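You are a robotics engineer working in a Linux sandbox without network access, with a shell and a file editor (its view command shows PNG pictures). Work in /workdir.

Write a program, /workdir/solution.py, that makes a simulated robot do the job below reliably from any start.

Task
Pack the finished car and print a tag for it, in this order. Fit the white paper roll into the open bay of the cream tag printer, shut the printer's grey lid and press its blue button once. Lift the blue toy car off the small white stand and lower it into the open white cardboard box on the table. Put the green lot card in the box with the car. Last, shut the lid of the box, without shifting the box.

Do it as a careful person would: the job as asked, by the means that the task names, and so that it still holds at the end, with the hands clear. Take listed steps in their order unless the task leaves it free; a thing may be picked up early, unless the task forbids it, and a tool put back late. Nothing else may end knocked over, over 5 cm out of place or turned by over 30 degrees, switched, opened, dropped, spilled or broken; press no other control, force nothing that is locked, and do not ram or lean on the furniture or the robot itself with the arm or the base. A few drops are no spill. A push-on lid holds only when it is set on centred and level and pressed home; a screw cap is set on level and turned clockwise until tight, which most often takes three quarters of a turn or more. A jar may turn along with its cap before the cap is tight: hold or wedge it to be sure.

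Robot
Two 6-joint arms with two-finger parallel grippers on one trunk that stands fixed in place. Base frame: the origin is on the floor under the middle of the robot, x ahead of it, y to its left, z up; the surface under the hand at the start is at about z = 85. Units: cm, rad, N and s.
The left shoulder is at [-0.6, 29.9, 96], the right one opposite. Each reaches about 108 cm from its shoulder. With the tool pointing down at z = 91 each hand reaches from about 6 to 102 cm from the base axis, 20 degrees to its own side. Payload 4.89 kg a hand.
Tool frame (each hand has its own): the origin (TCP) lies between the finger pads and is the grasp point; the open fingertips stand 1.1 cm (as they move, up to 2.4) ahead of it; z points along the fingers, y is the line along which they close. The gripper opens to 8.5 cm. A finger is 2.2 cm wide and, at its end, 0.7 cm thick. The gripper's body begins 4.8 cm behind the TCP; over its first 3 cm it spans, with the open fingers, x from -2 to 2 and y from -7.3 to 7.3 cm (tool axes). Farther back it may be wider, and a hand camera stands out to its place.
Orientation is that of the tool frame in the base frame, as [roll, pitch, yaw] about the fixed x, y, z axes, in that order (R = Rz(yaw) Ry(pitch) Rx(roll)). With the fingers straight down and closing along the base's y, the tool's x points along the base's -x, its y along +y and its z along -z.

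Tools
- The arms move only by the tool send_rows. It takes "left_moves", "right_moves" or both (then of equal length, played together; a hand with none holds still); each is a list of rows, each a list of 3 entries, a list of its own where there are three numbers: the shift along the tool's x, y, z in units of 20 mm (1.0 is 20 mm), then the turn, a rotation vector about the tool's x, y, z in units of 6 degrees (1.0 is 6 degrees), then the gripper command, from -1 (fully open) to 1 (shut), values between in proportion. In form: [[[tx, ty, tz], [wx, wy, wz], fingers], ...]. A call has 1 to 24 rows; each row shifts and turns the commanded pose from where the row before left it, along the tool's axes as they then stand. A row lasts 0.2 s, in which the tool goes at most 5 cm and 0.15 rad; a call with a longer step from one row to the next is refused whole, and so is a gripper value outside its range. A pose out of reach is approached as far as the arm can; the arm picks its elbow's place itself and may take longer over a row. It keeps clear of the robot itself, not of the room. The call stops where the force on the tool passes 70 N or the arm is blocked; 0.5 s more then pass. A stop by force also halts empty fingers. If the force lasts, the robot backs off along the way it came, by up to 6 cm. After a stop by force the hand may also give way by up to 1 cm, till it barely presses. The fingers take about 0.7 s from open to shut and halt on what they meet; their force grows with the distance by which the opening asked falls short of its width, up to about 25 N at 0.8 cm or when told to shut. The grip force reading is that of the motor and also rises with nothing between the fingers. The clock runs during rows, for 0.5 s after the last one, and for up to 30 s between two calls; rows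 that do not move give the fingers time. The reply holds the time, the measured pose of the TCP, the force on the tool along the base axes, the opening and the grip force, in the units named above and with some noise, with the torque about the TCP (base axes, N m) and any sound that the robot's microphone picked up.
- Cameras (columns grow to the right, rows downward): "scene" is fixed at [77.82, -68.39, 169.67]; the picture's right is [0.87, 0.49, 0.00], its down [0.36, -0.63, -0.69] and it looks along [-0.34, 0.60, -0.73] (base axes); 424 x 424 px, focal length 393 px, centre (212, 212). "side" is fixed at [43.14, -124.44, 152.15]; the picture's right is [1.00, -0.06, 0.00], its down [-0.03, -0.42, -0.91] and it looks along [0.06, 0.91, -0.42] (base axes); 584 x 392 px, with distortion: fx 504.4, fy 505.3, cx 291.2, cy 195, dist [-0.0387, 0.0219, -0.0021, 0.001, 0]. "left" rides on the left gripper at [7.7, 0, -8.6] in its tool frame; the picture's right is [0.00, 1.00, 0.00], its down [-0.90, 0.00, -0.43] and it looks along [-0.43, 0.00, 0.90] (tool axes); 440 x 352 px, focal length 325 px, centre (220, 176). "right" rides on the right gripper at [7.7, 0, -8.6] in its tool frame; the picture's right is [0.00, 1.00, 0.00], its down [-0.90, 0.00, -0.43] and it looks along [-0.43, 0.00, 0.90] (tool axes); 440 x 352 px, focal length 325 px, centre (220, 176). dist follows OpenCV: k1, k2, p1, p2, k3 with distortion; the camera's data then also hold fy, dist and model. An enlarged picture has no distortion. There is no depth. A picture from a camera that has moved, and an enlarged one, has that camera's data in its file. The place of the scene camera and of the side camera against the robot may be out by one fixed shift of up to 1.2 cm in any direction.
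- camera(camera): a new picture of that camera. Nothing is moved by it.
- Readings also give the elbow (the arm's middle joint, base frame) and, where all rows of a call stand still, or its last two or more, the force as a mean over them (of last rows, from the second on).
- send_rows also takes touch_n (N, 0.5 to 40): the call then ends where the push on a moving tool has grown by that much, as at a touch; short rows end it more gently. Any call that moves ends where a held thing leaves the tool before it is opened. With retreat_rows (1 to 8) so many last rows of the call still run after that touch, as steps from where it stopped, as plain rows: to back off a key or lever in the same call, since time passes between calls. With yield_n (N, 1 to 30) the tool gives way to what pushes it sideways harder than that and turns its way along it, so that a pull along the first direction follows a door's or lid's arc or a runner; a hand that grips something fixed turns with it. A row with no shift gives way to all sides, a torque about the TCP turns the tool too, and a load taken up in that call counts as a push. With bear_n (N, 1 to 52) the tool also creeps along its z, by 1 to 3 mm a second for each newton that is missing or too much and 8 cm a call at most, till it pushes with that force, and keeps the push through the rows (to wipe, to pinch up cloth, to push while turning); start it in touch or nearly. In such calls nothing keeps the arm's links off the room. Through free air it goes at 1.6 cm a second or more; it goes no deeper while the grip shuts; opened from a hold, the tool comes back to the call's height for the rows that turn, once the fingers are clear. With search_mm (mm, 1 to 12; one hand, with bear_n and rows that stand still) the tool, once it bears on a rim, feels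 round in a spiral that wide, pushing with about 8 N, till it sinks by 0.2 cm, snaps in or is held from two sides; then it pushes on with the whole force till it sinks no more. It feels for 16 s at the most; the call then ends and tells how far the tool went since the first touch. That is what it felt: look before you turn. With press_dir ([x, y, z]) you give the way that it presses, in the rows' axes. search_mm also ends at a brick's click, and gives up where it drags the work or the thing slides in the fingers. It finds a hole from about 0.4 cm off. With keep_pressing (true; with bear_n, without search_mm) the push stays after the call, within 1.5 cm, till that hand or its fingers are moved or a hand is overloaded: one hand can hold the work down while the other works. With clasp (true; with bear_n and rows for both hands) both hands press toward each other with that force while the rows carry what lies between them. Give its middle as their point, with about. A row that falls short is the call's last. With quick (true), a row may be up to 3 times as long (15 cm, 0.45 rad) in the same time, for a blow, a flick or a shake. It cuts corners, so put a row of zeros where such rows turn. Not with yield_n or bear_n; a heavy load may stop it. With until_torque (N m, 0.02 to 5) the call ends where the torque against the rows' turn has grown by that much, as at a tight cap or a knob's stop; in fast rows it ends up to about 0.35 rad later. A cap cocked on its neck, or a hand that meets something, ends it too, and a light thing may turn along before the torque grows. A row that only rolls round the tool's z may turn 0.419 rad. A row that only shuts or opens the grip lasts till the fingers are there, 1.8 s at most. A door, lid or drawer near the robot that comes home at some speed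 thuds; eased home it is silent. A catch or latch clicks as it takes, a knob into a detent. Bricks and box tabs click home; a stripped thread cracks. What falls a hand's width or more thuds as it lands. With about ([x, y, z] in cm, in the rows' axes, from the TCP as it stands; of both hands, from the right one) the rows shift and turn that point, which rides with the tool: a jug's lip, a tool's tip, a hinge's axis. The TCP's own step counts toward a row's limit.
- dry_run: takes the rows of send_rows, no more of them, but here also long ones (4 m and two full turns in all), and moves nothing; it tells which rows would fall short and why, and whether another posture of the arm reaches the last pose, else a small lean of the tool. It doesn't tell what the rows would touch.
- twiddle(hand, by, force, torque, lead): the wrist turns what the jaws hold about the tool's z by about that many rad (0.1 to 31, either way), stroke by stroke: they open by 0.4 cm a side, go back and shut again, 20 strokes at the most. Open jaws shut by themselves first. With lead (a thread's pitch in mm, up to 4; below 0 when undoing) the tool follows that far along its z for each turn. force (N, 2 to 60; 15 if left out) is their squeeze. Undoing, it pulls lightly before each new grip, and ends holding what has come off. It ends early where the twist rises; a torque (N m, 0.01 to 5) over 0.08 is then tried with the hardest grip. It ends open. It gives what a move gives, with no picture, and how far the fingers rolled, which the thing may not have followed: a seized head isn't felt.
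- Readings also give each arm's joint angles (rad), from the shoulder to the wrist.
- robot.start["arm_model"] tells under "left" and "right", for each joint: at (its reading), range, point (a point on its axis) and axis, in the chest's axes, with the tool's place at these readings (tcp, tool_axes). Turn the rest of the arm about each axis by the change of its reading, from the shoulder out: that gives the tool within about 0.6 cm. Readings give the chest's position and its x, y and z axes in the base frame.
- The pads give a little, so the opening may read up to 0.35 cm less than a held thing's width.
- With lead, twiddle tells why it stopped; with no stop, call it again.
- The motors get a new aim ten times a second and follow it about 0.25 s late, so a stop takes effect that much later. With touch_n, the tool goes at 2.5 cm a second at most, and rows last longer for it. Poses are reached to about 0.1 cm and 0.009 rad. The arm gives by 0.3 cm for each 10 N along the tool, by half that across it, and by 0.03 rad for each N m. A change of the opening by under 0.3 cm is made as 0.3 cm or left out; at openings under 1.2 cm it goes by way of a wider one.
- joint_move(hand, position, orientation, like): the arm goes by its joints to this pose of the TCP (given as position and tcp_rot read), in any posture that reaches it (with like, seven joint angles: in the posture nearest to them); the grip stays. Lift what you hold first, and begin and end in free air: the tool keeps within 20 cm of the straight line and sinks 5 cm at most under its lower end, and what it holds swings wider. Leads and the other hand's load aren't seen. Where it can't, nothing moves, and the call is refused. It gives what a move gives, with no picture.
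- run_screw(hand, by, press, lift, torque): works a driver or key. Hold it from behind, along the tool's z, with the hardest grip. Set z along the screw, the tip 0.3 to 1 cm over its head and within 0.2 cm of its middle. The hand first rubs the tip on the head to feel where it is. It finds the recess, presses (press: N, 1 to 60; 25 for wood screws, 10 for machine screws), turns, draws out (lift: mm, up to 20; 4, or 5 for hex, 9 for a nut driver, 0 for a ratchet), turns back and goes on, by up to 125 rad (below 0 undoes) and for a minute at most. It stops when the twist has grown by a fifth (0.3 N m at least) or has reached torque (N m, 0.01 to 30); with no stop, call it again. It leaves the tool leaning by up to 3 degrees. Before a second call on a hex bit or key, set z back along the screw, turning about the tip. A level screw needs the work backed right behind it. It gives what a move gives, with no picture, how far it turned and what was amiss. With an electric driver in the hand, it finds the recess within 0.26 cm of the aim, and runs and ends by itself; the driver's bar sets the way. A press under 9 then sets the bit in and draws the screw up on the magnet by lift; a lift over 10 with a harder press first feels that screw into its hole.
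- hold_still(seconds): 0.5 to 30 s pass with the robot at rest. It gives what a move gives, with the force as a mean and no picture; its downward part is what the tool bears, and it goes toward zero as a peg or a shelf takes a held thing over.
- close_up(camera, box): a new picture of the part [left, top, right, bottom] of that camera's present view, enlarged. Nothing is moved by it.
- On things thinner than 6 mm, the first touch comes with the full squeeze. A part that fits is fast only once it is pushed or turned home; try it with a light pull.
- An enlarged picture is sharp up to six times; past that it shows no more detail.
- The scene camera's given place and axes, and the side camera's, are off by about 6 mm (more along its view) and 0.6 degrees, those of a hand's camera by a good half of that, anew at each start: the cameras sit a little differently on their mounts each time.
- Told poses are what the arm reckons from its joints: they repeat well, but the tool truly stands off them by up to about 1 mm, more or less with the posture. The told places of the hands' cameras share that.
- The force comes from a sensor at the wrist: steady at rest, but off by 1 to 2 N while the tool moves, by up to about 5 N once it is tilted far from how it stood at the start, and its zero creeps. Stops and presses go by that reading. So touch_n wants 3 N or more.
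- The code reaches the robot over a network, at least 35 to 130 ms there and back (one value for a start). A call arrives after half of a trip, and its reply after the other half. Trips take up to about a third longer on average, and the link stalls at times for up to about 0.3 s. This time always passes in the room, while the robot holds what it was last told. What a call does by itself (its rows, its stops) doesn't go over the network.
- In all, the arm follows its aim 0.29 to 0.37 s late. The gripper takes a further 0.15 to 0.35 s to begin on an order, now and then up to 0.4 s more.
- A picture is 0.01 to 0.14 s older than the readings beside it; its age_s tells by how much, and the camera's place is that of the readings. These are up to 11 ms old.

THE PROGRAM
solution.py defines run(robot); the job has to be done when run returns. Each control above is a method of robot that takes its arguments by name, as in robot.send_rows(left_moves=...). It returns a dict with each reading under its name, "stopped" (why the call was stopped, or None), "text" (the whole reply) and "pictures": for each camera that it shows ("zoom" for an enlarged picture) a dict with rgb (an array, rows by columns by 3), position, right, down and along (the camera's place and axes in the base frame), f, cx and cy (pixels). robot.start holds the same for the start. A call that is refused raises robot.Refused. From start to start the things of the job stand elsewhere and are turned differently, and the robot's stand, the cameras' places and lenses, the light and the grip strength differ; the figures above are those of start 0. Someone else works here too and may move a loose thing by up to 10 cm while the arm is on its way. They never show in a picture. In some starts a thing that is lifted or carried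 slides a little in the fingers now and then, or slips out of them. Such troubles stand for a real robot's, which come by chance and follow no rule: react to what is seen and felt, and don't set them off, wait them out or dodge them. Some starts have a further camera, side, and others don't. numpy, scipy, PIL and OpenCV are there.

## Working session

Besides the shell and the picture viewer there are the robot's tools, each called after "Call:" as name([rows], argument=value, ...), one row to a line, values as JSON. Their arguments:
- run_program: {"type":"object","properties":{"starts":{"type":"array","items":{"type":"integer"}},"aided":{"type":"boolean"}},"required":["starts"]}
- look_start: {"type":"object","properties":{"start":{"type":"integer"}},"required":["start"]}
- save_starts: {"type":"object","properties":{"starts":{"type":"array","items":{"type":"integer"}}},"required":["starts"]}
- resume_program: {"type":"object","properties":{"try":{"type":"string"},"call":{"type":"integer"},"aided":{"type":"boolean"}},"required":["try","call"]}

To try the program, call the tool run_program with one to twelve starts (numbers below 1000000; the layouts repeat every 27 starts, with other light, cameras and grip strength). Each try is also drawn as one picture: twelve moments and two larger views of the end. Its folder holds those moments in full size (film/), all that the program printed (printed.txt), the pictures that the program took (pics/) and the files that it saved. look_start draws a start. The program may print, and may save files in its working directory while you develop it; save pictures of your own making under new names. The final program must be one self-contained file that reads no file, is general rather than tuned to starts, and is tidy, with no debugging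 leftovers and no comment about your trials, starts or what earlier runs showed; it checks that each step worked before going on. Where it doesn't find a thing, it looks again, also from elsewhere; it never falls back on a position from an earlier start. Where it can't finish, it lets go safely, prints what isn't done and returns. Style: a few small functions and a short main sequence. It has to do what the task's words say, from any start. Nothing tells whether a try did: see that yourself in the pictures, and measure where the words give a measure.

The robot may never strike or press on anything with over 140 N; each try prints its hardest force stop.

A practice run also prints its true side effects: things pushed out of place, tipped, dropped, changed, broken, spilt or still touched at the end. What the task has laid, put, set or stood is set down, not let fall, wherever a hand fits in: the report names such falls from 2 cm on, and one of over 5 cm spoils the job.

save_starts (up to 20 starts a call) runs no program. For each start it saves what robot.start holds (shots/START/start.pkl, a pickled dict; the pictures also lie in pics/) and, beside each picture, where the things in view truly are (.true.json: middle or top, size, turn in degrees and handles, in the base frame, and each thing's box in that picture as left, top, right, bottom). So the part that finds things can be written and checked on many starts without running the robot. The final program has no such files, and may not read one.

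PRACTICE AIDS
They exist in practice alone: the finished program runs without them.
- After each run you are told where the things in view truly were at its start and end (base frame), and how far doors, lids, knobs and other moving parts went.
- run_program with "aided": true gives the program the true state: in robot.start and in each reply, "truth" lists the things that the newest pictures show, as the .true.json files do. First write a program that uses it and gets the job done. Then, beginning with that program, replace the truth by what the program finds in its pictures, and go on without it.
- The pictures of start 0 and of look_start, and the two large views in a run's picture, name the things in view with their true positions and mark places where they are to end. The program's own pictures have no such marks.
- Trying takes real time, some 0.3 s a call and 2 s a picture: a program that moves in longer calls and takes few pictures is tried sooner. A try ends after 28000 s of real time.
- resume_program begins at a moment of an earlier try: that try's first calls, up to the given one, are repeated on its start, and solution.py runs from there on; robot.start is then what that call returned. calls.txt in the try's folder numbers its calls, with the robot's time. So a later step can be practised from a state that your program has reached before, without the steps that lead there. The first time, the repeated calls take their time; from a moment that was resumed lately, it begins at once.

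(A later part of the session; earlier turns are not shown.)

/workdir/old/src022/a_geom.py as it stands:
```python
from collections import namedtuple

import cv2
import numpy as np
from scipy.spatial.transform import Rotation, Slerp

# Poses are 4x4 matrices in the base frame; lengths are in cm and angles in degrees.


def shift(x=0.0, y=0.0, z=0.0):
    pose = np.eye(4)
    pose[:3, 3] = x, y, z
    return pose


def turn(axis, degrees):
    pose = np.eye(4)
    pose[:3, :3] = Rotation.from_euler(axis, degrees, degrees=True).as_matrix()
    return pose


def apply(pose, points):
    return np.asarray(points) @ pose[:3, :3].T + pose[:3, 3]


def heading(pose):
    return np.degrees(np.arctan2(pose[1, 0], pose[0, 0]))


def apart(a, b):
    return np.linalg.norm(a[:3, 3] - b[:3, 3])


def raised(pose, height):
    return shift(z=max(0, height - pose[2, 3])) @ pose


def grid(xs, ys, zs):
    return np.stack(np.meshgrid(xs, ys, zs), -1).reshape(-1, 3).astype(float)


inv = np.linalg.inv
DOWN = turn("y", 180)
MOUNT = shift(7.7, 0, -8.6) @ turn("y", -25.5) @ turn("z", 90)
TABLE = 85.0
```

```bash
cd /workdir && cat src/a_geom.py src/b_vision.py src/c_things.py
```

```text
from collections import namedtuple
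from contextlib import suppress
from itertools import cycle

import cv2
import numpy as np
from scipy.spatial.transform import Rotation, Slerp

# Poses are 4x4 matrices in the base frame; lengths are in cm and angles in degrees.


def shift(x=0.0, y=0.0, z=0.0):
    pose = np.eye(4)
    pose[:3, 3] = x, y, z
    return pose


def turn(axis, degrees):
    pose = np.eye(4)
    pose[:3, :3] = Rotation.from_euler(axis, degrees, degrees=True).as_matrix()
    return pose


def apply(pose, points):
    return np.asarray(points) @ pose[:3, :3].T + pose[:3, 3]


def heading(pose):
    return np.degrees(np.arctan2(pose[1, 0], pose[0, 0]))


def apart(a, b):
    return np.linalg.norm(a[:3, 3] - b[:3, 3])


def raised(pose, height):
    return shift(z=max(0, height - pose[2, 3])) @ pose


def grid(xs, ys, zs):
    return np.stack(np.meshgrid(xs, ys, zs), -1).reshape(-1, 3).astype(float)


def span(a, b):
    return np.linspace(a, b, int(abs(b - a) / 1.2) + 2)


def block(low, high):
    """Points that fill the space between two corners."""
    return grid(*map(span, low, high))


inv = np.linalg.inv
DOWN = turn("y", 180)
MOUNT = shift(7.7, 0, -8.6) @ turn("y", -25.5) @ turn("z", 90)
TABLE = 85.0


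def line(*corners, step=0.7):
    """Points along a polyline, each with its direction."""
    pieces = []
    for a, b in zip(np.array(corners[:-1], float), np.array(corners[1:], float)):
        count = max(2, round(np.linalg.norm(b - a) / step))
        pieces += [(a + (b - a) * (k + 0.5) / count, b - a) for k in range(count)]
    return np.array(pieces)


def rectangle(x0, x1, y0, y1, z, step=0.7, corner=0.0):
    """The four sides of a level rectangle, less its rounded corners."""
    return np.concatenate([line((x0 + corner, y, z), (x1 - corner, y, z), step=step) for y in (y0, y1)]
                          + [line((x, y0 + corner, z), (x, y1 - corner, z), step=step) for x in (x0, x1)])


def circle(x, y, z, radius, count=24):
    angles = np.arange(count) * 2 * np.pi / count
    return np.array([((x + radius * c, y + radius * s, z), (-s, c, 0)) for c, s in zip(np.cos(angles), np.sin(angles))])


def placed(pose, outline):
    return np.stack([apply(pose, outline[:, 0]), outline[:, 1] @ pose[:3, :3].T], 1)


class View:
    """A picture with its camera's pose, its white-balanced colours and its edges."""

    def __init__(self, picture, pose):
        self.pose, self.f = pose, picture["f"]
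        self.centre = np.array([picture["cx"], picture["cy"]]) - 0.5
        rgb = cv2.GaussianBlur(picture["rgb"].astype(np.float32), (0, 0), 0.9)
        level = rgb.min(2)
        white = np.median(rgb[level >= np.percentile(level, 75)], 0)
        self.rgb = rgb / white
        v, u = np.indices(level.shape)
        self.hidden = (v > 225) & (abs(u - self.centre[0]) > 100)
        self.fields = {0: self.trace_edges()}

    def trace_edges(self):
        """Thin edges, each as a vector at twice the angle of its direction."""
        soft = np.sqrt(self.rgb)
        dx, dy = cv2.Sobel(soft, -1, 1, 0) / 8, cv2.Sobel(soft, -1, 0, 1) / 8
        field = np.dstack([(dy * dy - dx * dx).sum(2), -2 * (dx * dy).sum(2)])
        power = np.linalg.norm(field, axis=2) + 1e-12
        strength = np.sqrt(power)
        across = 0.5 * np.arctan2(-field[..., 1], -field[..., 0])
        v, u = np.indices(strength.shape, np.float32)
        sides = [cv2.remap(strength, u + s * np.cos(across), v + s * np.sin(across), cv2.INTER_LINEAR) for s in (1, -1)]
        grain = np.percentile(strength, 30)
        weight = np.clip((strength - 2 * grain - 0.002) / 0.012, 0, 1) * (strength >= np.maximum(*sides))
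        return field * (weight / power)[..., None].astype(np.float32)

    def edges(self, blur):
        if blur not in self.fields:
            self.fields[blur] = cv2.GaussianBlur(self.fields[0], (0, 0), blur) * (2.5 * blur)
            self.fields[blur][self.hidden] = np.nan
        return self.fields[blur]

    def pixels(self, points):
        local = apply(inv(self.pose), points)
        return local[..., :2] / np.maximum(local[..., 2:], 1e-3) * self.f + self.centre

    def hide(self, points):
        """Leaves out what a solid with these corners covers in the picture."""
        if apply(inv(self.pose), points)[:, 2].min() > 1:
            hull = cv2.convexHull(self.pixels(points).astype(np.int32))
            self.hidden |= cv2.fillConvexPoly(np.zeros(self.hidden.shape, np.uint8), hull, 1) > 0

    def shows(self, colour, points):
        """For each point: 1 where the picture has that colour, 0 where it hasn't, nan outside the picture."""
        u, v = np.moveaxis(np.round(self.pixels(points)).astype(int), -1, 0)
        inside = (u >= 0) & (v >= 0) & (u < self.rgb.shape[1]) & (v < self.rgb.shape[0])
        mask = np.where(self.hidden, np.nan, colour(*np.moveaxis(self.rgb, -1, 0)))
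        return np.where(inside, mask[v * inside, u * inside], np.nan)

    def agreement(self, outline, poses, slack):
        """For each pose and outline point: 1 on a like edge, about 0 elsewhere, nan outside the picture."""
        local = (inv(self.pose) @ poses).astype(np.float32)
        points = local[:, :3, :3] @ outline[:, 0].T.astype(np.float32) + local[:, :3, 3:]
        along = local[:, :3, :3] @ outline[:, 1].T.astype(np.float32)
        depth = np.maximum(points[:, 2], 1e-3)
        x, y = points[:, 0] / depth, points[:, 1] / depth
        dx, dy = along[:, 0] - x * along[:, 2], along[:, 1] - y * along[:, 2]
        blur = 2 ** int(np.clip(np.round(np.log2(slack * self.f / np.median(depth) + 1e-6)), 0, 4))
        u, v = x * np.float32(self.f) + np.float32(self.centre[0]), y * np.float32(self.f) + np.float32(self.centre[1])
        edge = cv2.remap(self.edges(blur), u, v, cv2.INTER_LINEAR, borderValue=(np.nan, np.nan))
        return np.clip((edge[..., 0] * (dx * dx - dy * dy) + edge[..., 1] * 2 * dx * dy) / (dx * dx + dy * dy + 1e-9), -0.2, 1)


def support(outline, poses, views, slack=0.0):
    """How much of the outline lies on edges, from 0 to 1, for each pose."""
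    scores = []
    for start in range(0, len(poses), 4000):
        hits = np.hstack([view.agreement(outline, poses[start:start + 4000], slack) for view in views])
        seen = np.maximum(np.isfinite(hits).sum(1), 0.8 * len(outline))
        scores.append(np.nansum(hits, 1) / seen)
    return np.concatenate(scores)


def nudged(pose, steps):
    """The pose after each step of x, y, z and three turns in its own axes."""
    moves = np.tile(np.eye(4), (len(steps), 1, 1))
    moves[:, :3, :3] = Rotation.from_rotvec(steps[:, 3:], degrees=True).as_matrix()
    moves[:, :3, 3] = steps[:, :3]
    return pose @ moves


def fit(outline, pose, spread, views):
    """Slides an outline onto the pictures' edges; gives its pose and its support."""
    random = np.random.default_rng(0)
    lever = np.radians(np.linalg.norm(outline[:, 0] - outline[:, 0].mean(0), axis=1).mean())
    mean, spread = np.zeros(6), np.array(spread, float)
    cover = np.diag(spread ** 2)
    slack = 0.5 * max(spread[:3].max(), spread[3:].max() * lever)
    for _ in range(16):
        steps = random.multivariate_normal(mean, cover, 250, method="eigh")
        best = steps[np.argsort(-support(outline, nudged(pose, steps), views, slack))[:30]]
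        cover = 0.35 * cover + 0.65 * (best - mean).T @ (best - mean) / len(best)
        mean, slack = best.mean(0), slack * 0.72
    pose = nudged(pose, mean[None])
    return pose[0], support(outline, pose, views)[0]


def mirrored(outline):
    """The outline together with its mirror image in y."""
    return np.concatenate([outline, outline * (1, -1, 1)])


OPEN_PADS = mirrored(np.concatenate([
    line((-1.06, 4.25, -1.6), (-1.06, 4.25, 0.5), step=0.2),
    line((-0.6, 4.25, 1.08), (0.6, 4.25, 1.08), step=0.12),
    line((1.0, 4.3, 0.89), (1.0, 4.87, 0.89), step=0.06),
    line((1.1, 4.92, -2.63), (1.1, 4.92, 0.5), step=0.2),
    line((1.1, 4.4, -2.63), (1.1, 4.4, 0.5), step=0.3),
    line((1.1, 4.4, -2.63), (1.1, 4.92, -2.63), step=0.07)]))


def mount_error(pictures):
    """How a hand's camera truly sits on its mount, from where it sees its own open pads."""
    views = [View(picture, np.eye(4)) for picture in pictures]
    for view in views:
        view.hidden[:] = False
    pads = placed(inv(MOUNT), OPEN_PADS)
    tries = [fit(pads, shift(z=depth), (0.3, 0.3, 0.4, 0, 0, 0.3), views) for depth in (-0.8, 0, 0.8)]
    error, quality = max(tries, key=lambda found: found[1])
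    return inv(error) if quality > 0.4 else np.eye(4)


def blue(r, g, b):
    return (b > 1.5 * r + 0.03) & (b > 1.1 * g)


def yellow(r, g, b):
    return (g > 1.4 * b + 0.05) & (r > g) & (r < 1.5 * g)


def orange(r, g, b):
    return (r > 1.5 * g + 0.05) & (g > 1.1 * b)


def green(r, g, b):
    return (g > 1.07 * r) & (g > 1.05 * b) & (r > 0.2) & (r > 0.7 * g)


def cardboard(r, g, b):
    return (g > 0.15) & (b > 0.84 * r) & (b < (1.09 - 0.125 * g) * r) & (abs(g - r) < 0.06 * r)


def dark(r, g, b):
    return (r < 0.45) & (g < 0.45) & (b < 0.45)


def pale(r, g, b):
    return (r > 0.55) & (g > 0.55) & (b > 0.5)


def paper(r, g, b):
    return (g > 0.97) & (r > 1.035 * b) & (abs(r - g) < 0.04)


# A shape's patch has its colour, and so has its origin, which lies at one of its heights. It looks the same after a
# turn by its period. Step and spread set the search for it, and least is the support that it needs. The origins: on the
# roll's top face or in its middle, on the printer's button, the car's roof, the card's middle and the box's hinge.
Shape = namedtuple("Shape", "outline colour patch heights period step spread least bulk")
ROLL = Shape(np.concatenate([circle(0, 0, 0, 2.9, 36), circle(0, 0, 0, 0.95, 16)]), dark, grid(0, 0, 0),
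             (91.0, 92.7, 99.4), 0, 0.5, (0.4, 0.4, 0.1, 0, 0, 0), 0.47, block((-2.9, -2.9, -6), (2.9, 2.9, 0)))
LYING_ROLL = Shape(mirrored(np.concatenate([placed(turn("x", 90), circle(0, 0, 3, 2.9, 40)[3:18]), line((2.9, 0, 0), (2.9, 3, 0), step=0.45),
                                            line((-2.9, 0, 0), (-2.9, 3, 0), step=0.45)])), paper, grid((-1, 1), (-2, 0, 2), 2.7),
                   (87.9, 96.3), 180, 0.6, (0.5, 0.5, 0.2, 0, 0, 4), 0.45, block((-2.9, -3, -2.9), (2.9, 3, 2.9)))
PRINTER = Shape(np.concatenate([
    circle(0, 0, 0, 0.97, 16), circle(4.05, -1.1, -0.5, 0.5, 8), circle(4.05, 8.0, -0.5, 0.5, 8),
    rectangle(-0.85, 0.95, 2.45, 8.0, -0.5, step=0.5), line((9, -0.15, -0.5), (2.75, -0.15, -0.5), (2.75, 7.05, -0.5), (9, 7.05, -0.5)),
    line((12, -1.95, -0.5), (-2.4, -1.95, -0.5), (-2.4, 8.85, -0.5), (12, 8.85, -0.5), step=1.0)]), blue, grid(0, 0, 0),
    (93.9,), 360, 0.5, (0.4, 0.4, 0.1, 0, 0, 3), 0.38, np.vstack([block((-2.4, -2, -8), (12.5, 9, -0.5)), block((11, -2, 0), (12.5, 9, 10))]))
CAR = Shape(np.concatenate([
    rectangle(-2.42, 2.42, -2.88, 2.88, 0, step=0.25, corner=1.0), circle(0.6, 0, 0.3, 0.45, 8),
    rectangle(-9.9, 6.3, -4.05, 4.05, -3.0, step=0.5, corner=2.0)]), yellow, grid((-1.5, 0, 1.5), (-1.8, 1.8), 0),
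    (94.2, 91.4), 360, 0.7, (0.5, 0.5, 0.3, 0, 0, 4), 0.35, block((-10.1, -4.2, -6.2), (6.4, 4.2, 0)))
CARD = Shape(rectangle(-6.35, 6.35, -3.8, 3.8, 0, step=0.5), green, grid((-5, -2, 2, 5), (-2.6, 0, 2.6), 0),
             (85.1, 87.3, 89.5, 91.7, 93.9), 180, 1.0, (0.7, 0.7, 1.0, 3, 5, 4), 0.35, block((-6.4, -3.8, 0), (6.4, 3.8, 0)))
DRIVER = Shape(circle(0, 0, 0, 1.7, 24), orange, grid(0, 0, 0), (105.0,), 0, 0.5, (0.4, 0.4, 0, 0, 0, 0), 0.2, block((-2, -2, -18), (2, 2, 1.5)))
BOX_LID = np.concatenate([line((-9.75, 0, 0), (-9.75, -11.1, 0), (9.75, -11.1, 0), (9.75, 0, 0), step=1.0),
                          line((-9, -11.4, -1.7), (9, -11.4, -1.7), step=1.0)])


def open_box(lid):
    """The box with its lid at that angle."""
    swing = turn("x", -lid)
    outline = np.concatenate([rectangle(-9.7, 9.7, -11.1, -0.3, -0.25), placed(swing, BOX_LID)])
    patch = np.vstack([grid((-8, -3, 3, 8), (-9.7, -1.5), -1), grid((-8, 8), -5.6, -1), apply(swing, grid((-8, -3, 3, 8), (-3, -6, -9), 0))])
    cover = np.vstack([block((-9.8, -11.2, 0), (9.8, 0, 0)), block((-9, -11.1, -2), (9, -11.1, -1))])
    bulk = np.vstack([block((-9.8, -11.2, -8.6), (9.8, 0, 0)), apply(swing, cover)])
    return Shape(outline, cardboard, patch, (93.7,), 360, 1.5, (0.8, 0.8, 0, 0, 0, 4), 0.3, bulk)


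def share(colour, points, views):
    """Of the points along the last axis but one, the share that the pictures show in that colour."""
    votes = np.concatenate([view.shows(colour, points) for view in views], -1)
    return np.nansum(votes, -1) / np.maximum(np.isfinite(votes).sum(-1), 0.7 * points.shape[-2])


def tint(shape, poses, views):
    return share(shape.colour, shape.patch @ poses[:, :3, :3].transpose(0, 2, 1) + poses[:, None, :3, 3], views)


def find(shape, views, near=(62, 0), within=75):
    """The pose at which the pictures show the shape best, with its support."""
    span = np.arange(-within, within, shape.step)
    spots = grid(near[0] + span, near[1] + span, shape.heights)
    spots = spots[(np.hypot(*(spots[:, :2] - near[:2]).T) < within) & (share(shape.colour, spots[:, None], views) > 0.4)]
    poses = np.array([turn("z", yaw) for yaw in range(0, max(shape.period, 1), 9)], np.float32)[None].repeat(len(spots), 0)
    poses[..., :3, 3] = spots[:, None]
    poses = poses.reshape(-1, 4, 4)
    tints = tint(shape, poses, views)
    poses, tints = poses[tints > 0.4], tints[tints > 0.4]
    if not len(poses):
        return None, 0
    scores = tints ** 2 * support(shape.outline[::2], poses, views, 0.5 * shape.step)
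    found = []
    for _ in range(6):
        start = poses[np.argmax(scores)].astype(float)
        pose, quality = fit(shape.outline, start, shape.spread, views)
        found.append((pose, quality * min(1, 0.2 + tint(shape, pose[None], views)[0])))
        scores[(np.linalg.norm(poses[:, :3, 3] - start[:3, 3], axis=1) < 2) & (poses[:, :3, 0] @ start[:3, 0] > 0.95)] = -1
    return max(found, key=lambda result: result[1])


class Mishap(Exception):
    """A step went wrong in a way that a new try may put right."""


class Thing:
    """A thing on the table: the shapes that it may show and, while that is known, its pose."""

    def __init__(self, name, *shapes):
        self.name, self.shapes, self.shape, self.pose = name, shapes, shapes[0], None

    def search(self, views):
        for shape in self.shapes:
            pose, quality = find(shape, views)
            if self.pose is None and quality > shape.least:
                self.shape, self.pose = shape, pose

    def sight(self, *views):
        """Where the pictures show it, at or near its last place."""
        pose, quality = fit(self.shape.outline, self.pose, np.multiply(self.shape.spread, 0.7), views)
        elsewhere, better = find(self.shape, views, self.pose[:2, 3], 13)
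        if better > max(quality + 0.1, self.shape.least):
            return elsewhere
        if quality < 0.8 * self.shape.least:
            self.pose = None
            raise Mishap(f"the {self.name} is no longer in sight")
        return pose

    def check(self, *views):
        """Takes its pose anew from the pictures; tells how far it has moved."""
        before, self.pose = self.pose, self.sight(*views)
        return apart(before, self.pose)
```

```bash
cd /workdir && cat src/d_hand.py src/e_bench.py
```

```text
# What a hand holds, its pose in the tool's frame and its width between the fingers.
Load = namedtuple("Load", "thing seat width")
OPEN = 8.5


def aimed(point, distance, bearing=0, pitch=0):
    """The tool's pose at which its camera looks at a point, pitched from straight down toward a bearing."""
    camera = shift(*point) @ turn("z", bearing) @ turn("y", -pitch) @ DOWN @ shift(z=-distance) @ turn("z", 90)
    return camera @ inv(MOUNT)


def solids(opening):
    """The gripper as blocks in its own frame: fingers, links, body, wrist, camera and plug."""
    fingers, links = opening / 2 + 1.3, 6.1 + 0.14 * opening
    return np.array([[(-1.1, -fingers, -3), (1.1, fingers, 2.4 - 0.018 * opening ** 2)], [(-2, -links, -8.5), (2, links, -2.6)],
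                     [(-3.8, -3.8, -15), (3.8, 3.8, -8)], [(-6, -6, -30), (6, 6, -15)],
                     [(3, -4, -12), (9.8, 4, -7.5)], [(-6.4, -2.5, -14), (-3, 2.5, -9)]])


class Hand:
    """One arm with its gripper and its camera."""

    def __init__(self, robot, side):
        self.robot, self.side, self.sign = robot, side, 1 if side == "left" else -1
        self.opening, self.load, self.other, self.clicks = OPEN, None, None, 0
        self.correction = mount_error([robot.start["pictures"][side], robot.camera(camera=side)["pictures"][side]])
        self.note(robot.start)

    def note(self, reply):
        self.width = reply[self.side + "_gripper_width"]
        self.pose = shift(*reply[self.side + "_position"])
        self.pose[:3, :3] = Rotation.from_euler("xyz", reply[self.side + "_tcp_rot"]).as_matrix()

    def mind_load(self, reply):
        slipped = f"({self.side} hand): the held thing left" in (reply["stopped"] or "")
        if self.load and (slipped or reply[self.side + "_gripper_width"] < self.load.width - 1):
            lost, self.load = self.load, None
            raise Mishap(f"the {lost.thing.name} slipped out of the fingers")

    def bearing(self, point):
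        """The direction in which the arm stretches to a point."""
        return np.degrees(np.arctan2(point[1] - 42 * self.sign, point[0] - 6))

    def split(self, pose):
        """The tool's lean, and its yaw as the wrist has to take it: within half a turn of the arm's direction."""
        arm = self.bearing(pose[:3, 3])
        rotation = Rotation.from_matrix((pose @ DOWN)[:3, :3])
        yaw = (2 * np.degrees(np.arctan2(*rotation.as_quat()[2:])) - arm + 180) % 360 - 180 + arm
        return rotation * Rotation.from_euler("z", -yaw, degrees=True), yaw

    def twist(self, pose):
        return abs(self.split(pose)[1] - self.bearing(pose[:3, 3]))

    def path(self, goals, pace):
        """Poses on straight lines through the goals, eased at each and at most pace cm apart."""
        poses = []
        for start, goal in zip([self.pose, *goals], goals):
            (lean0, yaw0), (lean1, yaw1) = self.split(start), self.split(goal)
            angle = abs(yaw1 - yaw0) + np.degrees((lean0.inv() * lean1).magnitude())
            count = int(np.ceil(1.5 * max(apart(start, goal) / pace, angle / 8, 0.1)))
            leans = Slerp([0, 1], Rotation.concatenate([lean0, lean1]))
            for t in np.arange(1, count + 1) / count:
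                s = min(t * t * (3 - 2 * t), 1)
                pose = shift(*start[:3, 3] + s * (goal - start)[:3, 3])
                pose[:3, :3] = leans(s).as_matrix()
                poses.append(pose @ turn("z", yaw0 + s * (yaw1 - yaw0)) @ DOWN)
        return poses

    def rows(self, poses):
        steps = inv(np.array([self.pose, *poses[:-1]])) @ np.array(poses)
        turns = Rotation.from_matrix(steps[:, :3, :3]).as_rotvec(degrees=True) / 6
        return [[(step[:3, 3] / 2).tolist(), spin.tolist(), 1 - 2 * self.opening / OPEN] for step, spin in zip(steps, turns)]

    def follow(self, poses, **options):
        """Moves through the poses; tells why it was stopped, if it was."""
        rows = self.rows(poses)
        for first in range(0, len(rows), 24):
            reply = self.robot.send_rows(**{self.side + "_moves": rows[first:first + 24]}, **options)
            self.note(reply)
            self.clicks += "click" in reply["text"].partition("heard:")[2]
            self.mind_load(reply)
            self.other.mind_load(reply)
            if reply["stopped"]:
                return reply["stopped"]

    def move(self, *goals, pace=4.5, **options):
        stopped = self.follow(self.path(goals, pace) + [goals[-1]], **options)
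        if stopped or apart(self.pose, goals[-1]) > 0.6:
            raise Mishap(f"the {self.side} hand didn't get through: {stopped or 'out of reach'}")

    def touch(self, goal, force):
        """Creeps toward the goal till it meets something; tells how far short it ended."""
        self.follow(self.path([goal], 0.5), touch_n=force)
        return apart(self.pose, goal)

    def blocks(self):
        """The gripper and its load as blocks in the tool's frame."""
        bulk = apply(self.load.seat, self.load.thing.shape.bulk) if self.load else np.zeros((1, 3))
        return np.vstack([solids(self.width), [[bulk.min(0), bulk.max(0)]]])

    def way(self, goal):
        """Up till hand and load clear everything on the table, across, and down to the goal."""
        level = 109.5 + self.blocks()[..., 2].max()
        return [raised(self.pose, level), raised(goal, level), goal]

    def travel(self, goal):
        self.move(*self.way(goal), pace=3.5 if self.load else 4.5)

    def reaches(self, route):
        poses = self.path(self.way(route[0]) + route[1:], 30)
        poses = poses[::-(len(poses) // 24 + 1)][::-1]
        return "every row is in reach" in self.robot.dry_run(**{self.side + "_moves": self.rows(poses)})["text"]

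    def choose(self, options, route=lambda option: option):
        """The first of the options whose route the arm can take."""
        for option in options:
            if self.reaches(route(option)):
                return option
        raise Mishap(f"the {self.side} hand has no way to get there")

    def grip(self, opening):
        self.opening = min(opening, OPEN)
        self.follow([self.pose])

    def take(self, thing, pose, width):
        self.grip(0)
        if abs(self.width - width) > 0.4:
            raise Mishap(f"the fingers missed the {thing.name}")
        self.load, thing.pose = Load(thing, inv(self.pose) @ pose, width), None

    def release(self, opening):
        self.load = None
        self.grip(opening)

    def see(self, with_load=False):
        """A view from the hand's camera that leaves out the other hand and, unless asked for, what that holds."""
        picture = self.robot.camera(camera=self.side)["pictures"][self.side]
        pose = shift(*picture["position"])
        pose[:3, :3] = Rotation.from_matrix(np.transpose([picture[axis] for axis in ("right", "down", "along")])).as_matrix()
        view = View(picture, pose @ self.correction)
        for corners in self.other.blocks()[:-1 if with_load else None]:
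            view.hide(apply(self.other.pose, grid(*corners.T)))
        return view

    def look(self, point, distance, bearings, pitch):
        """Looks at a point along the first of the bearings that the arm can take."""
        self.travel(self.choose([aimed(point, distance, bearing, pitch) for bearing in bearings], lambda pose: [pose]))
        return self.see()

    def look_down(self, point, aside=0):
        """Looks straight down on a point, turned aside from the arm's direction as far as asked or as it can."""
        return self.look(point, 32, self.bearing(point) + np.array([aside, aside * 0.6, 0, 50, -50]), 0)

    def reseat(self, outline, views):
        """Finds how the load has slid along the pads and pivoted on them."""
        pose, quality = fit(placed(self.load.seat, outline), self.pose, (0.5, 0, 0.5, 0, 8, 0), views)
        if quality < 0.3:
            raise Mishap(f"the {self.load.thing.name} can't be seen in the hand")
        self.load = self.load._replace(seat=inv(self.pose) @ pose @ self.load.seat)

    def park(self):
        self.travel(shift(42, 52 * self.sign, 122) @ DOWN)

    def withdraw(self):
        """Backs out of whatever the hand was doing, keeping its load."""
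        if self.pose[2, 3] < 112:
            self.grip(0 if self.load else self.width + 0.8)
            self.follow(self.path([self.pose @ shift(z=-6)], 1.5))
        self.park()
        if not self.load:
            self.grip(OPEN)


def clearance(poses, blocks, points):
    """The least distance between the points and the blocks carried through the poses; negative inside one."""
    least = np.inf
    for pose in poses:
        local = apply(inv(pose), points)[:, None]
        beyond = np.maximum(blocks[:, 0] - local, local - blocks[:, 1])
        least = min(least, (np.linalg.norm(np.maximum(beyond, 0), axis=2) + np.minimum(beyond.max(2), 0)).min(initial=np.inf))
    return least


def by_room(options, room, enough=2.5):
    """The options that leave any room: first, in their order, those with enough of it, then the roomier ones."""
    rooms = np.array([min(room(option), enough) for option in options])
    return [options[k] for k in np.argsort(-rooms, kind="stable") if rooms[k] > 0.2]


# Pairs of spots (x, y toward the hand's own side, pitch) at which a hand looks to survey the table.
OUTLOOKS = ((48, 16, 5), (72, 28, 12)), ((44, 2, 10), (62, 32, 8)), ((44, 30, 5), (68, 14, 25)), ((46, -8, 22), (58, 22, 5))


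class Bench:
    """The two hands and what they know of the things on the table."""

    def __init__(self, robot):
        self.hands = self.left, self.right = Hand(robot, "left"), Hand(robot, "right")
        self.left.other, self.right.other = self.right, self.left
        self.roll, self.printer = Thing("roll", ROLL, LYING_ROLL), Thing("printer", PRINTER)
        self.car, self.card, self.box = Thing("car", CAR), Thing("card", CARD), Thing("box", open_box(100))
        self.loose = [self.roll, self.printer, self.car, self.card, self.box, Thing("screwdriver", DRIVER)]
        self.outlooks, self.lid, self.pressed = cycle(OUTLOOKS), 100.0, False

    def holds(self, thing):
        return any(hand.load and hand.load.thing is thing for hand in self.hands)

    def survey(self):
        """Looks over the table, from other places each time, for all that has no known place."""
        views, outlook = [], next(self.outlooks)
        for hand in self.hands:
            for x, y, pitch in outlook:
                point = x, y * hand.sign, TABLE
                views.append(hand.look(point, 56, (0, hand.bearing(point)), pitch))
            hand.park()
        for thing in self.loose:
            if thing.pose is None and not self.holds(thing):
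                thing.search(views)

    def locate(self, thing):
        for _ in OUTLOOKS:
            if thing.pose is None:
                self.survey()
        if thing.pose is None:
            raise Mishap(f"the {thing.name} is nowhere in sight")
        return thing.pose

    def obstacles(self, but=None):
        """Points that fill the things which a hand may run into."""
        clouds = [apply(thing.pose, thing.shape.bulk) for thing in self.loose if thing is not but and thing.pose is not None]
        return np.vstack([np.empty((0, 3)), *clouds])

    def set_down(self, hand):
        """Sets a hand's load on a free spot at the front of the table."""
        blocks, points = hand.blocks(), self.obstacles()
        spots = [shift(40, y, TABLE + blocks[..., 2].max()) @ turn("z", -90 * hand.sign) @ DOWN for y in sorted(range(-21, 45, 3), key=abs)]
        spots = by_room(spots, lambda spot: clearance([shift(z=up) @ spot for up in range(0, 21, 5)], blocks, points), 6)
        spot = hand.choose(spots, lambda spot: [spot])
        hand.travel(shift(z=3) @ spot)
        hand.touch(shift(z=-1.5) @ spot, 3)
        hand.release(OPEN)
        hand.withdraw()

    def start_over(self, keep=None):
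        """Backs the hands out and frees them of all but the thing to keep."""
        first, second = sorted(self.hands, key=lambda hand: (bool(hand.load), hand.pose[2, 3]))
        with suppress(Mishap):
            first.withdraw()
        second.withdraw()
        first.withdraw()
        for hand in self.hands:
            if hand.load and hand.load.thing is not keep:
                self.set_down(hand)
```

```bash
cd /workdir && cat src/f_steps.py
```

```text
def pick_from_above(bench, hand, thing, grips, width):
    """Comes down on a thing in stages, looking at it anew at each, and takes it by the roomiest grip."""
    def descent(grip):
        return [thing.pose @ grip @ shift(z=-back) for back in range(20, -1, -2)]

    points = bench.obstacles(thing)
    for _ in range(3):
        grip = hand.choose(by_room(grips, lambda grip: clearance(descent(grip), solids(OPEN), points)), lambda grip: descent(grip)[::5])
        hand.travel(descent(grip)[0])
        if thing.check(hand.see()) > 1.5:
            continue
        hand.move(descent(grip)[-1] @ shift(z=-5))
        if thing.check(hand.see()) > 1.5:
            continue
        hand.move(descent(grip)[-1], pace=0.5, touch_n=6)
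        return hand.take(thing, thing.pose, width)
    raise Mishap(f"the {thing.name} doesn't stay put")


# The tool's pose, from the middle of the lying roll, as the right hand holds it by its end faces.
END_GRIP = DOWN @ shift(z=-2.8)


def pick_roll(bench):
    """The left hand takes the roll if it stands, the right if it lies; from too far off the other brings it nearer."""
    roll, above = bench.roll, shift(z=22) @ bench.locate(bench.roll) @ DOWN
    if roll.shape is ROLL:
        yaws = sorted(range(-90, 100, 15), key=lambda yaw: abs(yaw - 45))
        hand, grips, width = bench.left, [turn("z", yaw) @ DOWN @ shift(z=0.5) for yaw in yaws], 5.7
    else:
        hand, grips, width = bench.right, [turn("z", yaw) @ END_GRIP for yaw in (0, 180)], 6.0
    if hand.reaches([above]):
        return pick_from_above(bench, hand, roll, grips, width)
    pick_from_above(bench, hand.other, roll, grips, width)
    bench.set_down(hand.other)
    pick_roll(bench)


def hand_over(giver, taker, grasp, pose, width):
    """The taker closes in on the thing at that pose and grips it; the giver lets go and makes way."""
    taker.move(grasp @ shift(z=-4), pace=2)
    taker.move(grasp, pace=0.5, touch_n=6)
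    taker.take(giver.load.thing, pose, width)
    giver.release(OPEN)
    giver.move(giver.pose @ shift(z=-8))
    giver.park()


def hand_over_roll(bench):
    """The left hand holds the roll out aslant, and the right takes it by its end faces."""
    left, right, points = bench.left, bench.right, bench.obstacles()
    giving, taking = turn("x", -45) @ turn("z", 90) @ DOWN @ shift(z=-2.5), turn("x", 45) @ END_GRIP
    swept = [shift(z=up) @ pose @ shift(z=-back) for pose in (giving, taking) for up in (0, 5, 10) for back in (0, 8)]
    middles = [shift(x, y, z) for z in (98, 103, 108, 113) for y in (-28, -34, -22) for x in (48, 42, 54)]
    middle = left.choose(by_room(middles, lambda middle: clearance(middle @ swept, solids(OPEN), points), 4), lambda middle: [middle @ giving])
    left.travel(middle @ giving)
    right.travel(middle @ taking @ shift(z=-10))
    foot = circle(0, 0, -6, 2.9, 48)
    left.reseat(np.concatenate([ROLL.outline, foot[apply(left.load.seat, foot[:, 0])[:, 0] > 0.5]]), [left.see(), right.see(with_load=True)])
    roll = left.pose @ left.load.seat
    grasp = shift(*apply(roll, (0, 0, -3))) @ turn("x", np.degrees(np.arctan2(roll[2, 2], roll[1, 2]))) @ END_GRIP
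    hand_over(left, right, grasp, roll, 6.0)


def over_bay(bench, x, z, lean):
    """The hand's pose that holds the roll's middle x beyond the middle of the bay and z above its rim."""
    return bench.locate(bench.printer) @ shift(6.9 + x, 3.45, z - 0.65) @ turn("y", -lean) @ END_GRIP


def look_at_printer(bench):
    bench.right.travel(over_bay(bench, -4.5, 15, 6))
    view = bench.right.see()
    bench.printer.check(view)
    return view


def load_roll(bench):
    hand = bench.right
    look_at_printer(bench)
    hand.park()
    pick_roll(bench)
    if bench.left.load:
        hand_over_roll(bench)
    hand.move(raised(hand.pose, 100), pace=2.5)
    ahead = over_bay(bench, -6, 7, 15)
    low_way_is_free = clearance(hand.path([ahead], 3), hand.blocks(), bench.obstacles(bench.printer)) > 2
    hand.move(*[ahead] if low_way_is_free else hand.way(ahead), pace=3)
    hand.move(over_bay(bench, -1.2, 7, 10), over_bay(bench, -0.3, 4, 4), pace=2)
    if hand.touch(over_bay(bench, -0.3, -1.8, 4), 4) > 2.2:
        raise Mishap("the roll doesn't go into the bay")
    hand.move(hand.pose @ shift(z=-0.1))
    hand.release(6.8)
    hand.move(over_bay(bench, -0.5, 4, 6), over_bay(bench, -4, 15, 10))
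    hand.grip(OPEN)


def printer_shows(bench, colour, patch):
    """The share of a patch on the printer that has this colour, seen from above."""
    view = look_at_printer(bench)
    return share(colour, apply(bench.printer.pose, patch), [view])


def roll_is_in(bench):
    return printer_shows(bench, pale, grid((6.1, 6.9, 7.7), np.linspace(1.25, 5.65, 9), -1.9)) > 0.9


def lid_route(hinge, length, opening, tool):
    """Poses at which the shut fingers stay behind a lid's free edge as it swings shut."""
    route, side = [], np.sign(tool[:3, 0] @ hinge[:3, 1])
    for angle in np.linspace(opening, 0, int(opening / 4) + 2):
        edge = apply(hinge @ turn("x", -angle), (0, -length, 0.1))
        contact = edge + 1.8 * (hinge @ turn("x", -min(angle, 90)))[:3, 1]
        route.append(shift(*contact) @ tool @ shift(1.1 * side, 0, -2.4))
    return route


def shut_lid(hand, route, force):
    """Leads a lid round by the route and presses it home."""
    hand.grip(0)
    hand.travel(route[0] @ shift(z=-6))
    hand.move(route[0], pace=0.5, touch_n=force)
    if hand.follow(route[1:-3]) or hand.touch(shift(z=-1) @ route[-1], force) > 1.5:
        raise Mishap("something keeps the lid from shutting")
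    hand.move(hand.pose @ shift(z=-5))
    hand.grip(OPEN)


def shut_printer(bench):
    printer = bench.locate(bench.printer)
    hinge = printer @ shift(12.3, 3.45, 0.2) @ turn("z", -90)
    shut_lid(bench.right, lid_route(hinge, 10.1, 92, turn("z", heading(printer)) @ turn("y", -25) @ DOWN), 5)


def printer_is_shut(bench):
    return printer_shows(bench, pale, grid((3.2, 5, 7), (-1.1, 3.45, 8), 0.2)) < 0.1


def print_tag(bench):
    hand, button = bench.right, bench.locate(bench.printer) @ DOWN @ shift(z=-2.4)
    if bench.pressed:
        return
    hand.grip(0)
    hand.travel(button @ shift(z=-2))
    clicks = hand.clicks
    hand.touch(button @ shift(z=0.8), 6)
    hand.move(button @ shift(z=-4))
    bench.pressed = hand.clicks > clicks
    hand.grip(OPEN)


def tag_is_out(bench):
    return printer_shows(bench, pale, grid(span(-6, -3.5), span(1.5, 5.4), -6)) > 0.4


def look_into_box(bench, *asides):
    """Takes the box's place and its lid's angle from above; opposed views make up for the camera's aim."""
    box, poses = bench.box, []
    bench.right.park()
    for aside in asides:
        view = bench.left.look_down(apply(bench.locate(box), (0, -4.5, 0)), aside)
        box.check(view)
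        poses.append(box.pose)
    if apart(poses[0], poses[-1]) > 1.5:
        raise Mishap("the box has moved")
    angles, change = np.arange(50, 153.0), inv(poses[0]) @ poses[-1]
    bench.lid = angles[np.argmax(support(BOX_LID, box.pose @ [turn("x", -angle) for angle in angles], [view]))]
    box.shape, box.pose = open_box(bench.lid), poses[0] @ shift(*change[:3, 3] / 2) @ turn("z", heading(change) / 2)
    return view


def box_route(bench, stations, seating):
    """The left hand's poses that bring its load through stations (y, z, lean) in the box's frame, facing either way."""
    hand = bench.left
    routes = [[bench.box.pose @ shift(0, y, z) @ turn("x", lean) @ turn("z", facing) @ seating @ inv(hand.load.seat)
               for y, z, lean in stations] for facing in (0, 180)]
    return hand.choose(sorted(routes, key=lambda route: hand.twist(route[0])))


def lower_into_box(bench, slants, stations, seating):
    """Lowers the left hand's load through the stations, while the right watches from the side at one of the slants."""
    hand, watcher, box = bench.left, bench.right, bench.box.pose
    bearings = sorted(range(45, 151, 15), key=lambda bearing: -np.cos(np.radians(bearing - heading(box) - np.array(slants))).max())
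    watcher.look(apply(box, (0, -4, 4)), 44, bearings, 50)
    hand.travel(box_route(bench, stations, seating)[0])
    hand.reseat(hand.load.thing.shape.outline, [hand.see(), watcher.see(with_load=True)])
    route = box_route(bench, stations, seating)
    for station in route[:2]:
        hand.move(station, pace=2)
        if apart(box, bench.box.sight(watcher.see())) > 1.3:
            raise Mishap("the box has moved")
    hand.move(*route[2:-1], pace=0.5, touch_n=5)
    if hand.touch(route[-1], 3) > 2:
        raise Mishap(f"the {hand.load.thing.name} doesn't go into the box")
    return route


def pack_car(bench):
    hand = bench.left
    bench.locate(bench.car)
    look_into_box(bench, -90, 90)
    pick_from_above(bench, hand, bench.car, [shift(-0.6, 0, 0.5) @ turn("z", yaw) @ DOWN for yaw in (0, 180)], 5.65)
    hand.move(raised(hand.pose, 116), pace=2.5)
    stations = (-8, 20.5, 10), (-7.1, 8, 10), (-6.9, 6.5, 10), (-6.9, 1.5, 10), (-6.25, -0.5, 3), (-6.25, -3.1, 3)
    route, outward = lower_into_box(bench, (35, 145), stations, shift(x=1.85)), -bench.box.pose[:3, 1]
    hand.release(6.4)
    hand.move(shift(*0.3 * outward) @ shift(z=2) @ route[4], shift(*1.5 * outward) @ shift(z=1) @ route[3], shift(*2 * outward) @ route[0], pace=2)
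    hand.grip(OPEN)


def car_is_in(bench):
    view, box = look_into_box(bench, 0), bench.box.pose
    car, quality = find(CAR, [view], apply(box, (0, -5.6, 0)), 5)
    return quality > CAR.least and car[2, 3] < 92.8 and abs(car[:3, 0] @ box[:3, 0]) > 0.97


# The card's pose in the frame of the tool that pinches it by a long edge.
PINCHED = shift(z=4.75) @ turn("x", -90)


def pick_card(bench):
    """The right hand pinches the long edge that stands out over the card's rest."""
    hand, card, middle = bench.right, bench.card, bench.locate(bench.card)[:3, 3]
    card.check(hand.look(middle, 33, (60, 30, 90), 30), hand.look(middle, 33, (0, 30, -30), 5))
    if card.pose[2, 3] < TABLE + 5.5:
        raise Mishap("the card lies too low to be pinched")
    edge = max((card.pose @ turn("z", yaw) for yaw in (0, 180)), key=lambda pose: pose[0, 1])
    grasp = edge @ shift(0, 1.9, 1.3) @ turn("x", -72) @ DOWN @ shift(z=-2.4)
    hand.grip(4)
    hand.travel(grasp @ shift(z=-6))
    if card.check(hand.see()) > 1:
        raise Mishap("the card has moved")
    hand.move(grasp, pace=0.5, touch_n=6)
    hand.take(card, grasp @ PINCHED, 0)
    hand.move(shift(z=10) @ hand.pose, pace=2)


def hand_over_card(bench):
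    """The right hand holds the card out level, and the left pinches its other long edge."""
    left, right = bench.left, bench.right
    right.travel(shift(52, -16, 126) @ turn("z", -135) @ turn("x", -90) @ DOWN)
    grasp = right.pose @ shift(z=9.5) @ turn("x", 180)
    left.travel(grasp @ shift(z=-9))
    hand_over(right, left, grasp, grasp @ PINCHED, 0)
    left.park()


def pack_card(bench):
    """Stands the card in the gap between the car and the wall that bears the hinge."""
    hand = bench.left
    look_into_box(bench, 90, -90)
    if not hand.load:
        hand.park()
        if not bench.right.load:
            pick_card(bench)
        hand_over_card(bench)
    stations = (-7, 9, 20), (-3, 2, 24), (-0.9, -2.5, 24), (-0.7, -4.5, 24), (-0.6, -7.2, 19)
    route, outward = lower_into_box(bench, (55, 125, 235, 305), stations, turn("x", 90) @ shift(y=3.8)), -bench.box.pose[:3, 1]
    hand.release(1.2)
    hand.move(shift(*outward) @ shift(z=0.5) @ route[3], shift(*2 * outward) @ route[0], pace=2)
    hand.grip(OPEN)


def card_is_in(bench):
    view = look_into_box(bench, 0)
    return share(green, apply(bench.box.pose, grid(span(-9, 9), np.arange(-10.8, 0, 0.4), 0)), [view]) > 0.03


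def shut_box(bench):
    hand, box, points = bench.left, bench.locate(bench.box), bench.obstacles(bench.box)
    routes = [lid_route(box, 11.15, bench.lid + 10, turn("z", heading(box) + yaw) @ DOWN) for yaw in (90, 270)]
    routes = by_room(sorted(routes, key=lambda route: hand.twist(route[0])), lambda route: clearance(route[::3], solids(0), points))
    shut_lid(hand, hand.choose(routes), 4)


def box_is_shut(bench):
    top = apply(bench.box.pose, grid(span(-9, 9), span(-10.5, -0.5), 0))
    view = bench.left.look_down(top.mean(0))
    return share(cardboard, top, [view]) > 0.8 and share(blue, top, [view]) < 0.01


def attempt(robot, bench, act, worked, cargo):
    """Does a step till a look shows that it worked; before each new try the hands back off."""
    for again in range(6):
        try:
            if again:
                bench.start_over(keep=bench.card)
                if cargo and not bench.holds(cargo) and cargo.pose is None and worked(bench):
                    return True
            act(bench)
            if worked(bench):
                return True
        except (Mishap, robot.Refused) as trouble:
            print("Trouble:", trouble)
    return False


def run(robot):
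    bench = Bench(robot)
    steps = [("fit the roll into the printer", load_roll, roll_is_in, bench.roll),
             ("shut the printer's lid", shut_printer, printer_is_shut, None),
             ("print the tag", print_tag, tag_is_out, None),
             ("lower the car into the box", pack_car, car_is_in, bench.car),
             ("put the card in the box", pack_card, card_is_in, bench.card),
             ("shut the box", shut_box, box_is_shut, None)]
    while steps and attempt(robot, bench, *steps[0][1:]):
        cargo = steps.pop(0)[-1]
        bench.loose = [thing for thing in bench.loose if thing is not cargo]
    try:
        bench.start_over()
    except (Mishap, robot.Refused) as trouble:
        print("Trouble:", trouble)
    print("Not done: " + "; ".join(step[0] for step in steps) if steps else "All done.")
```

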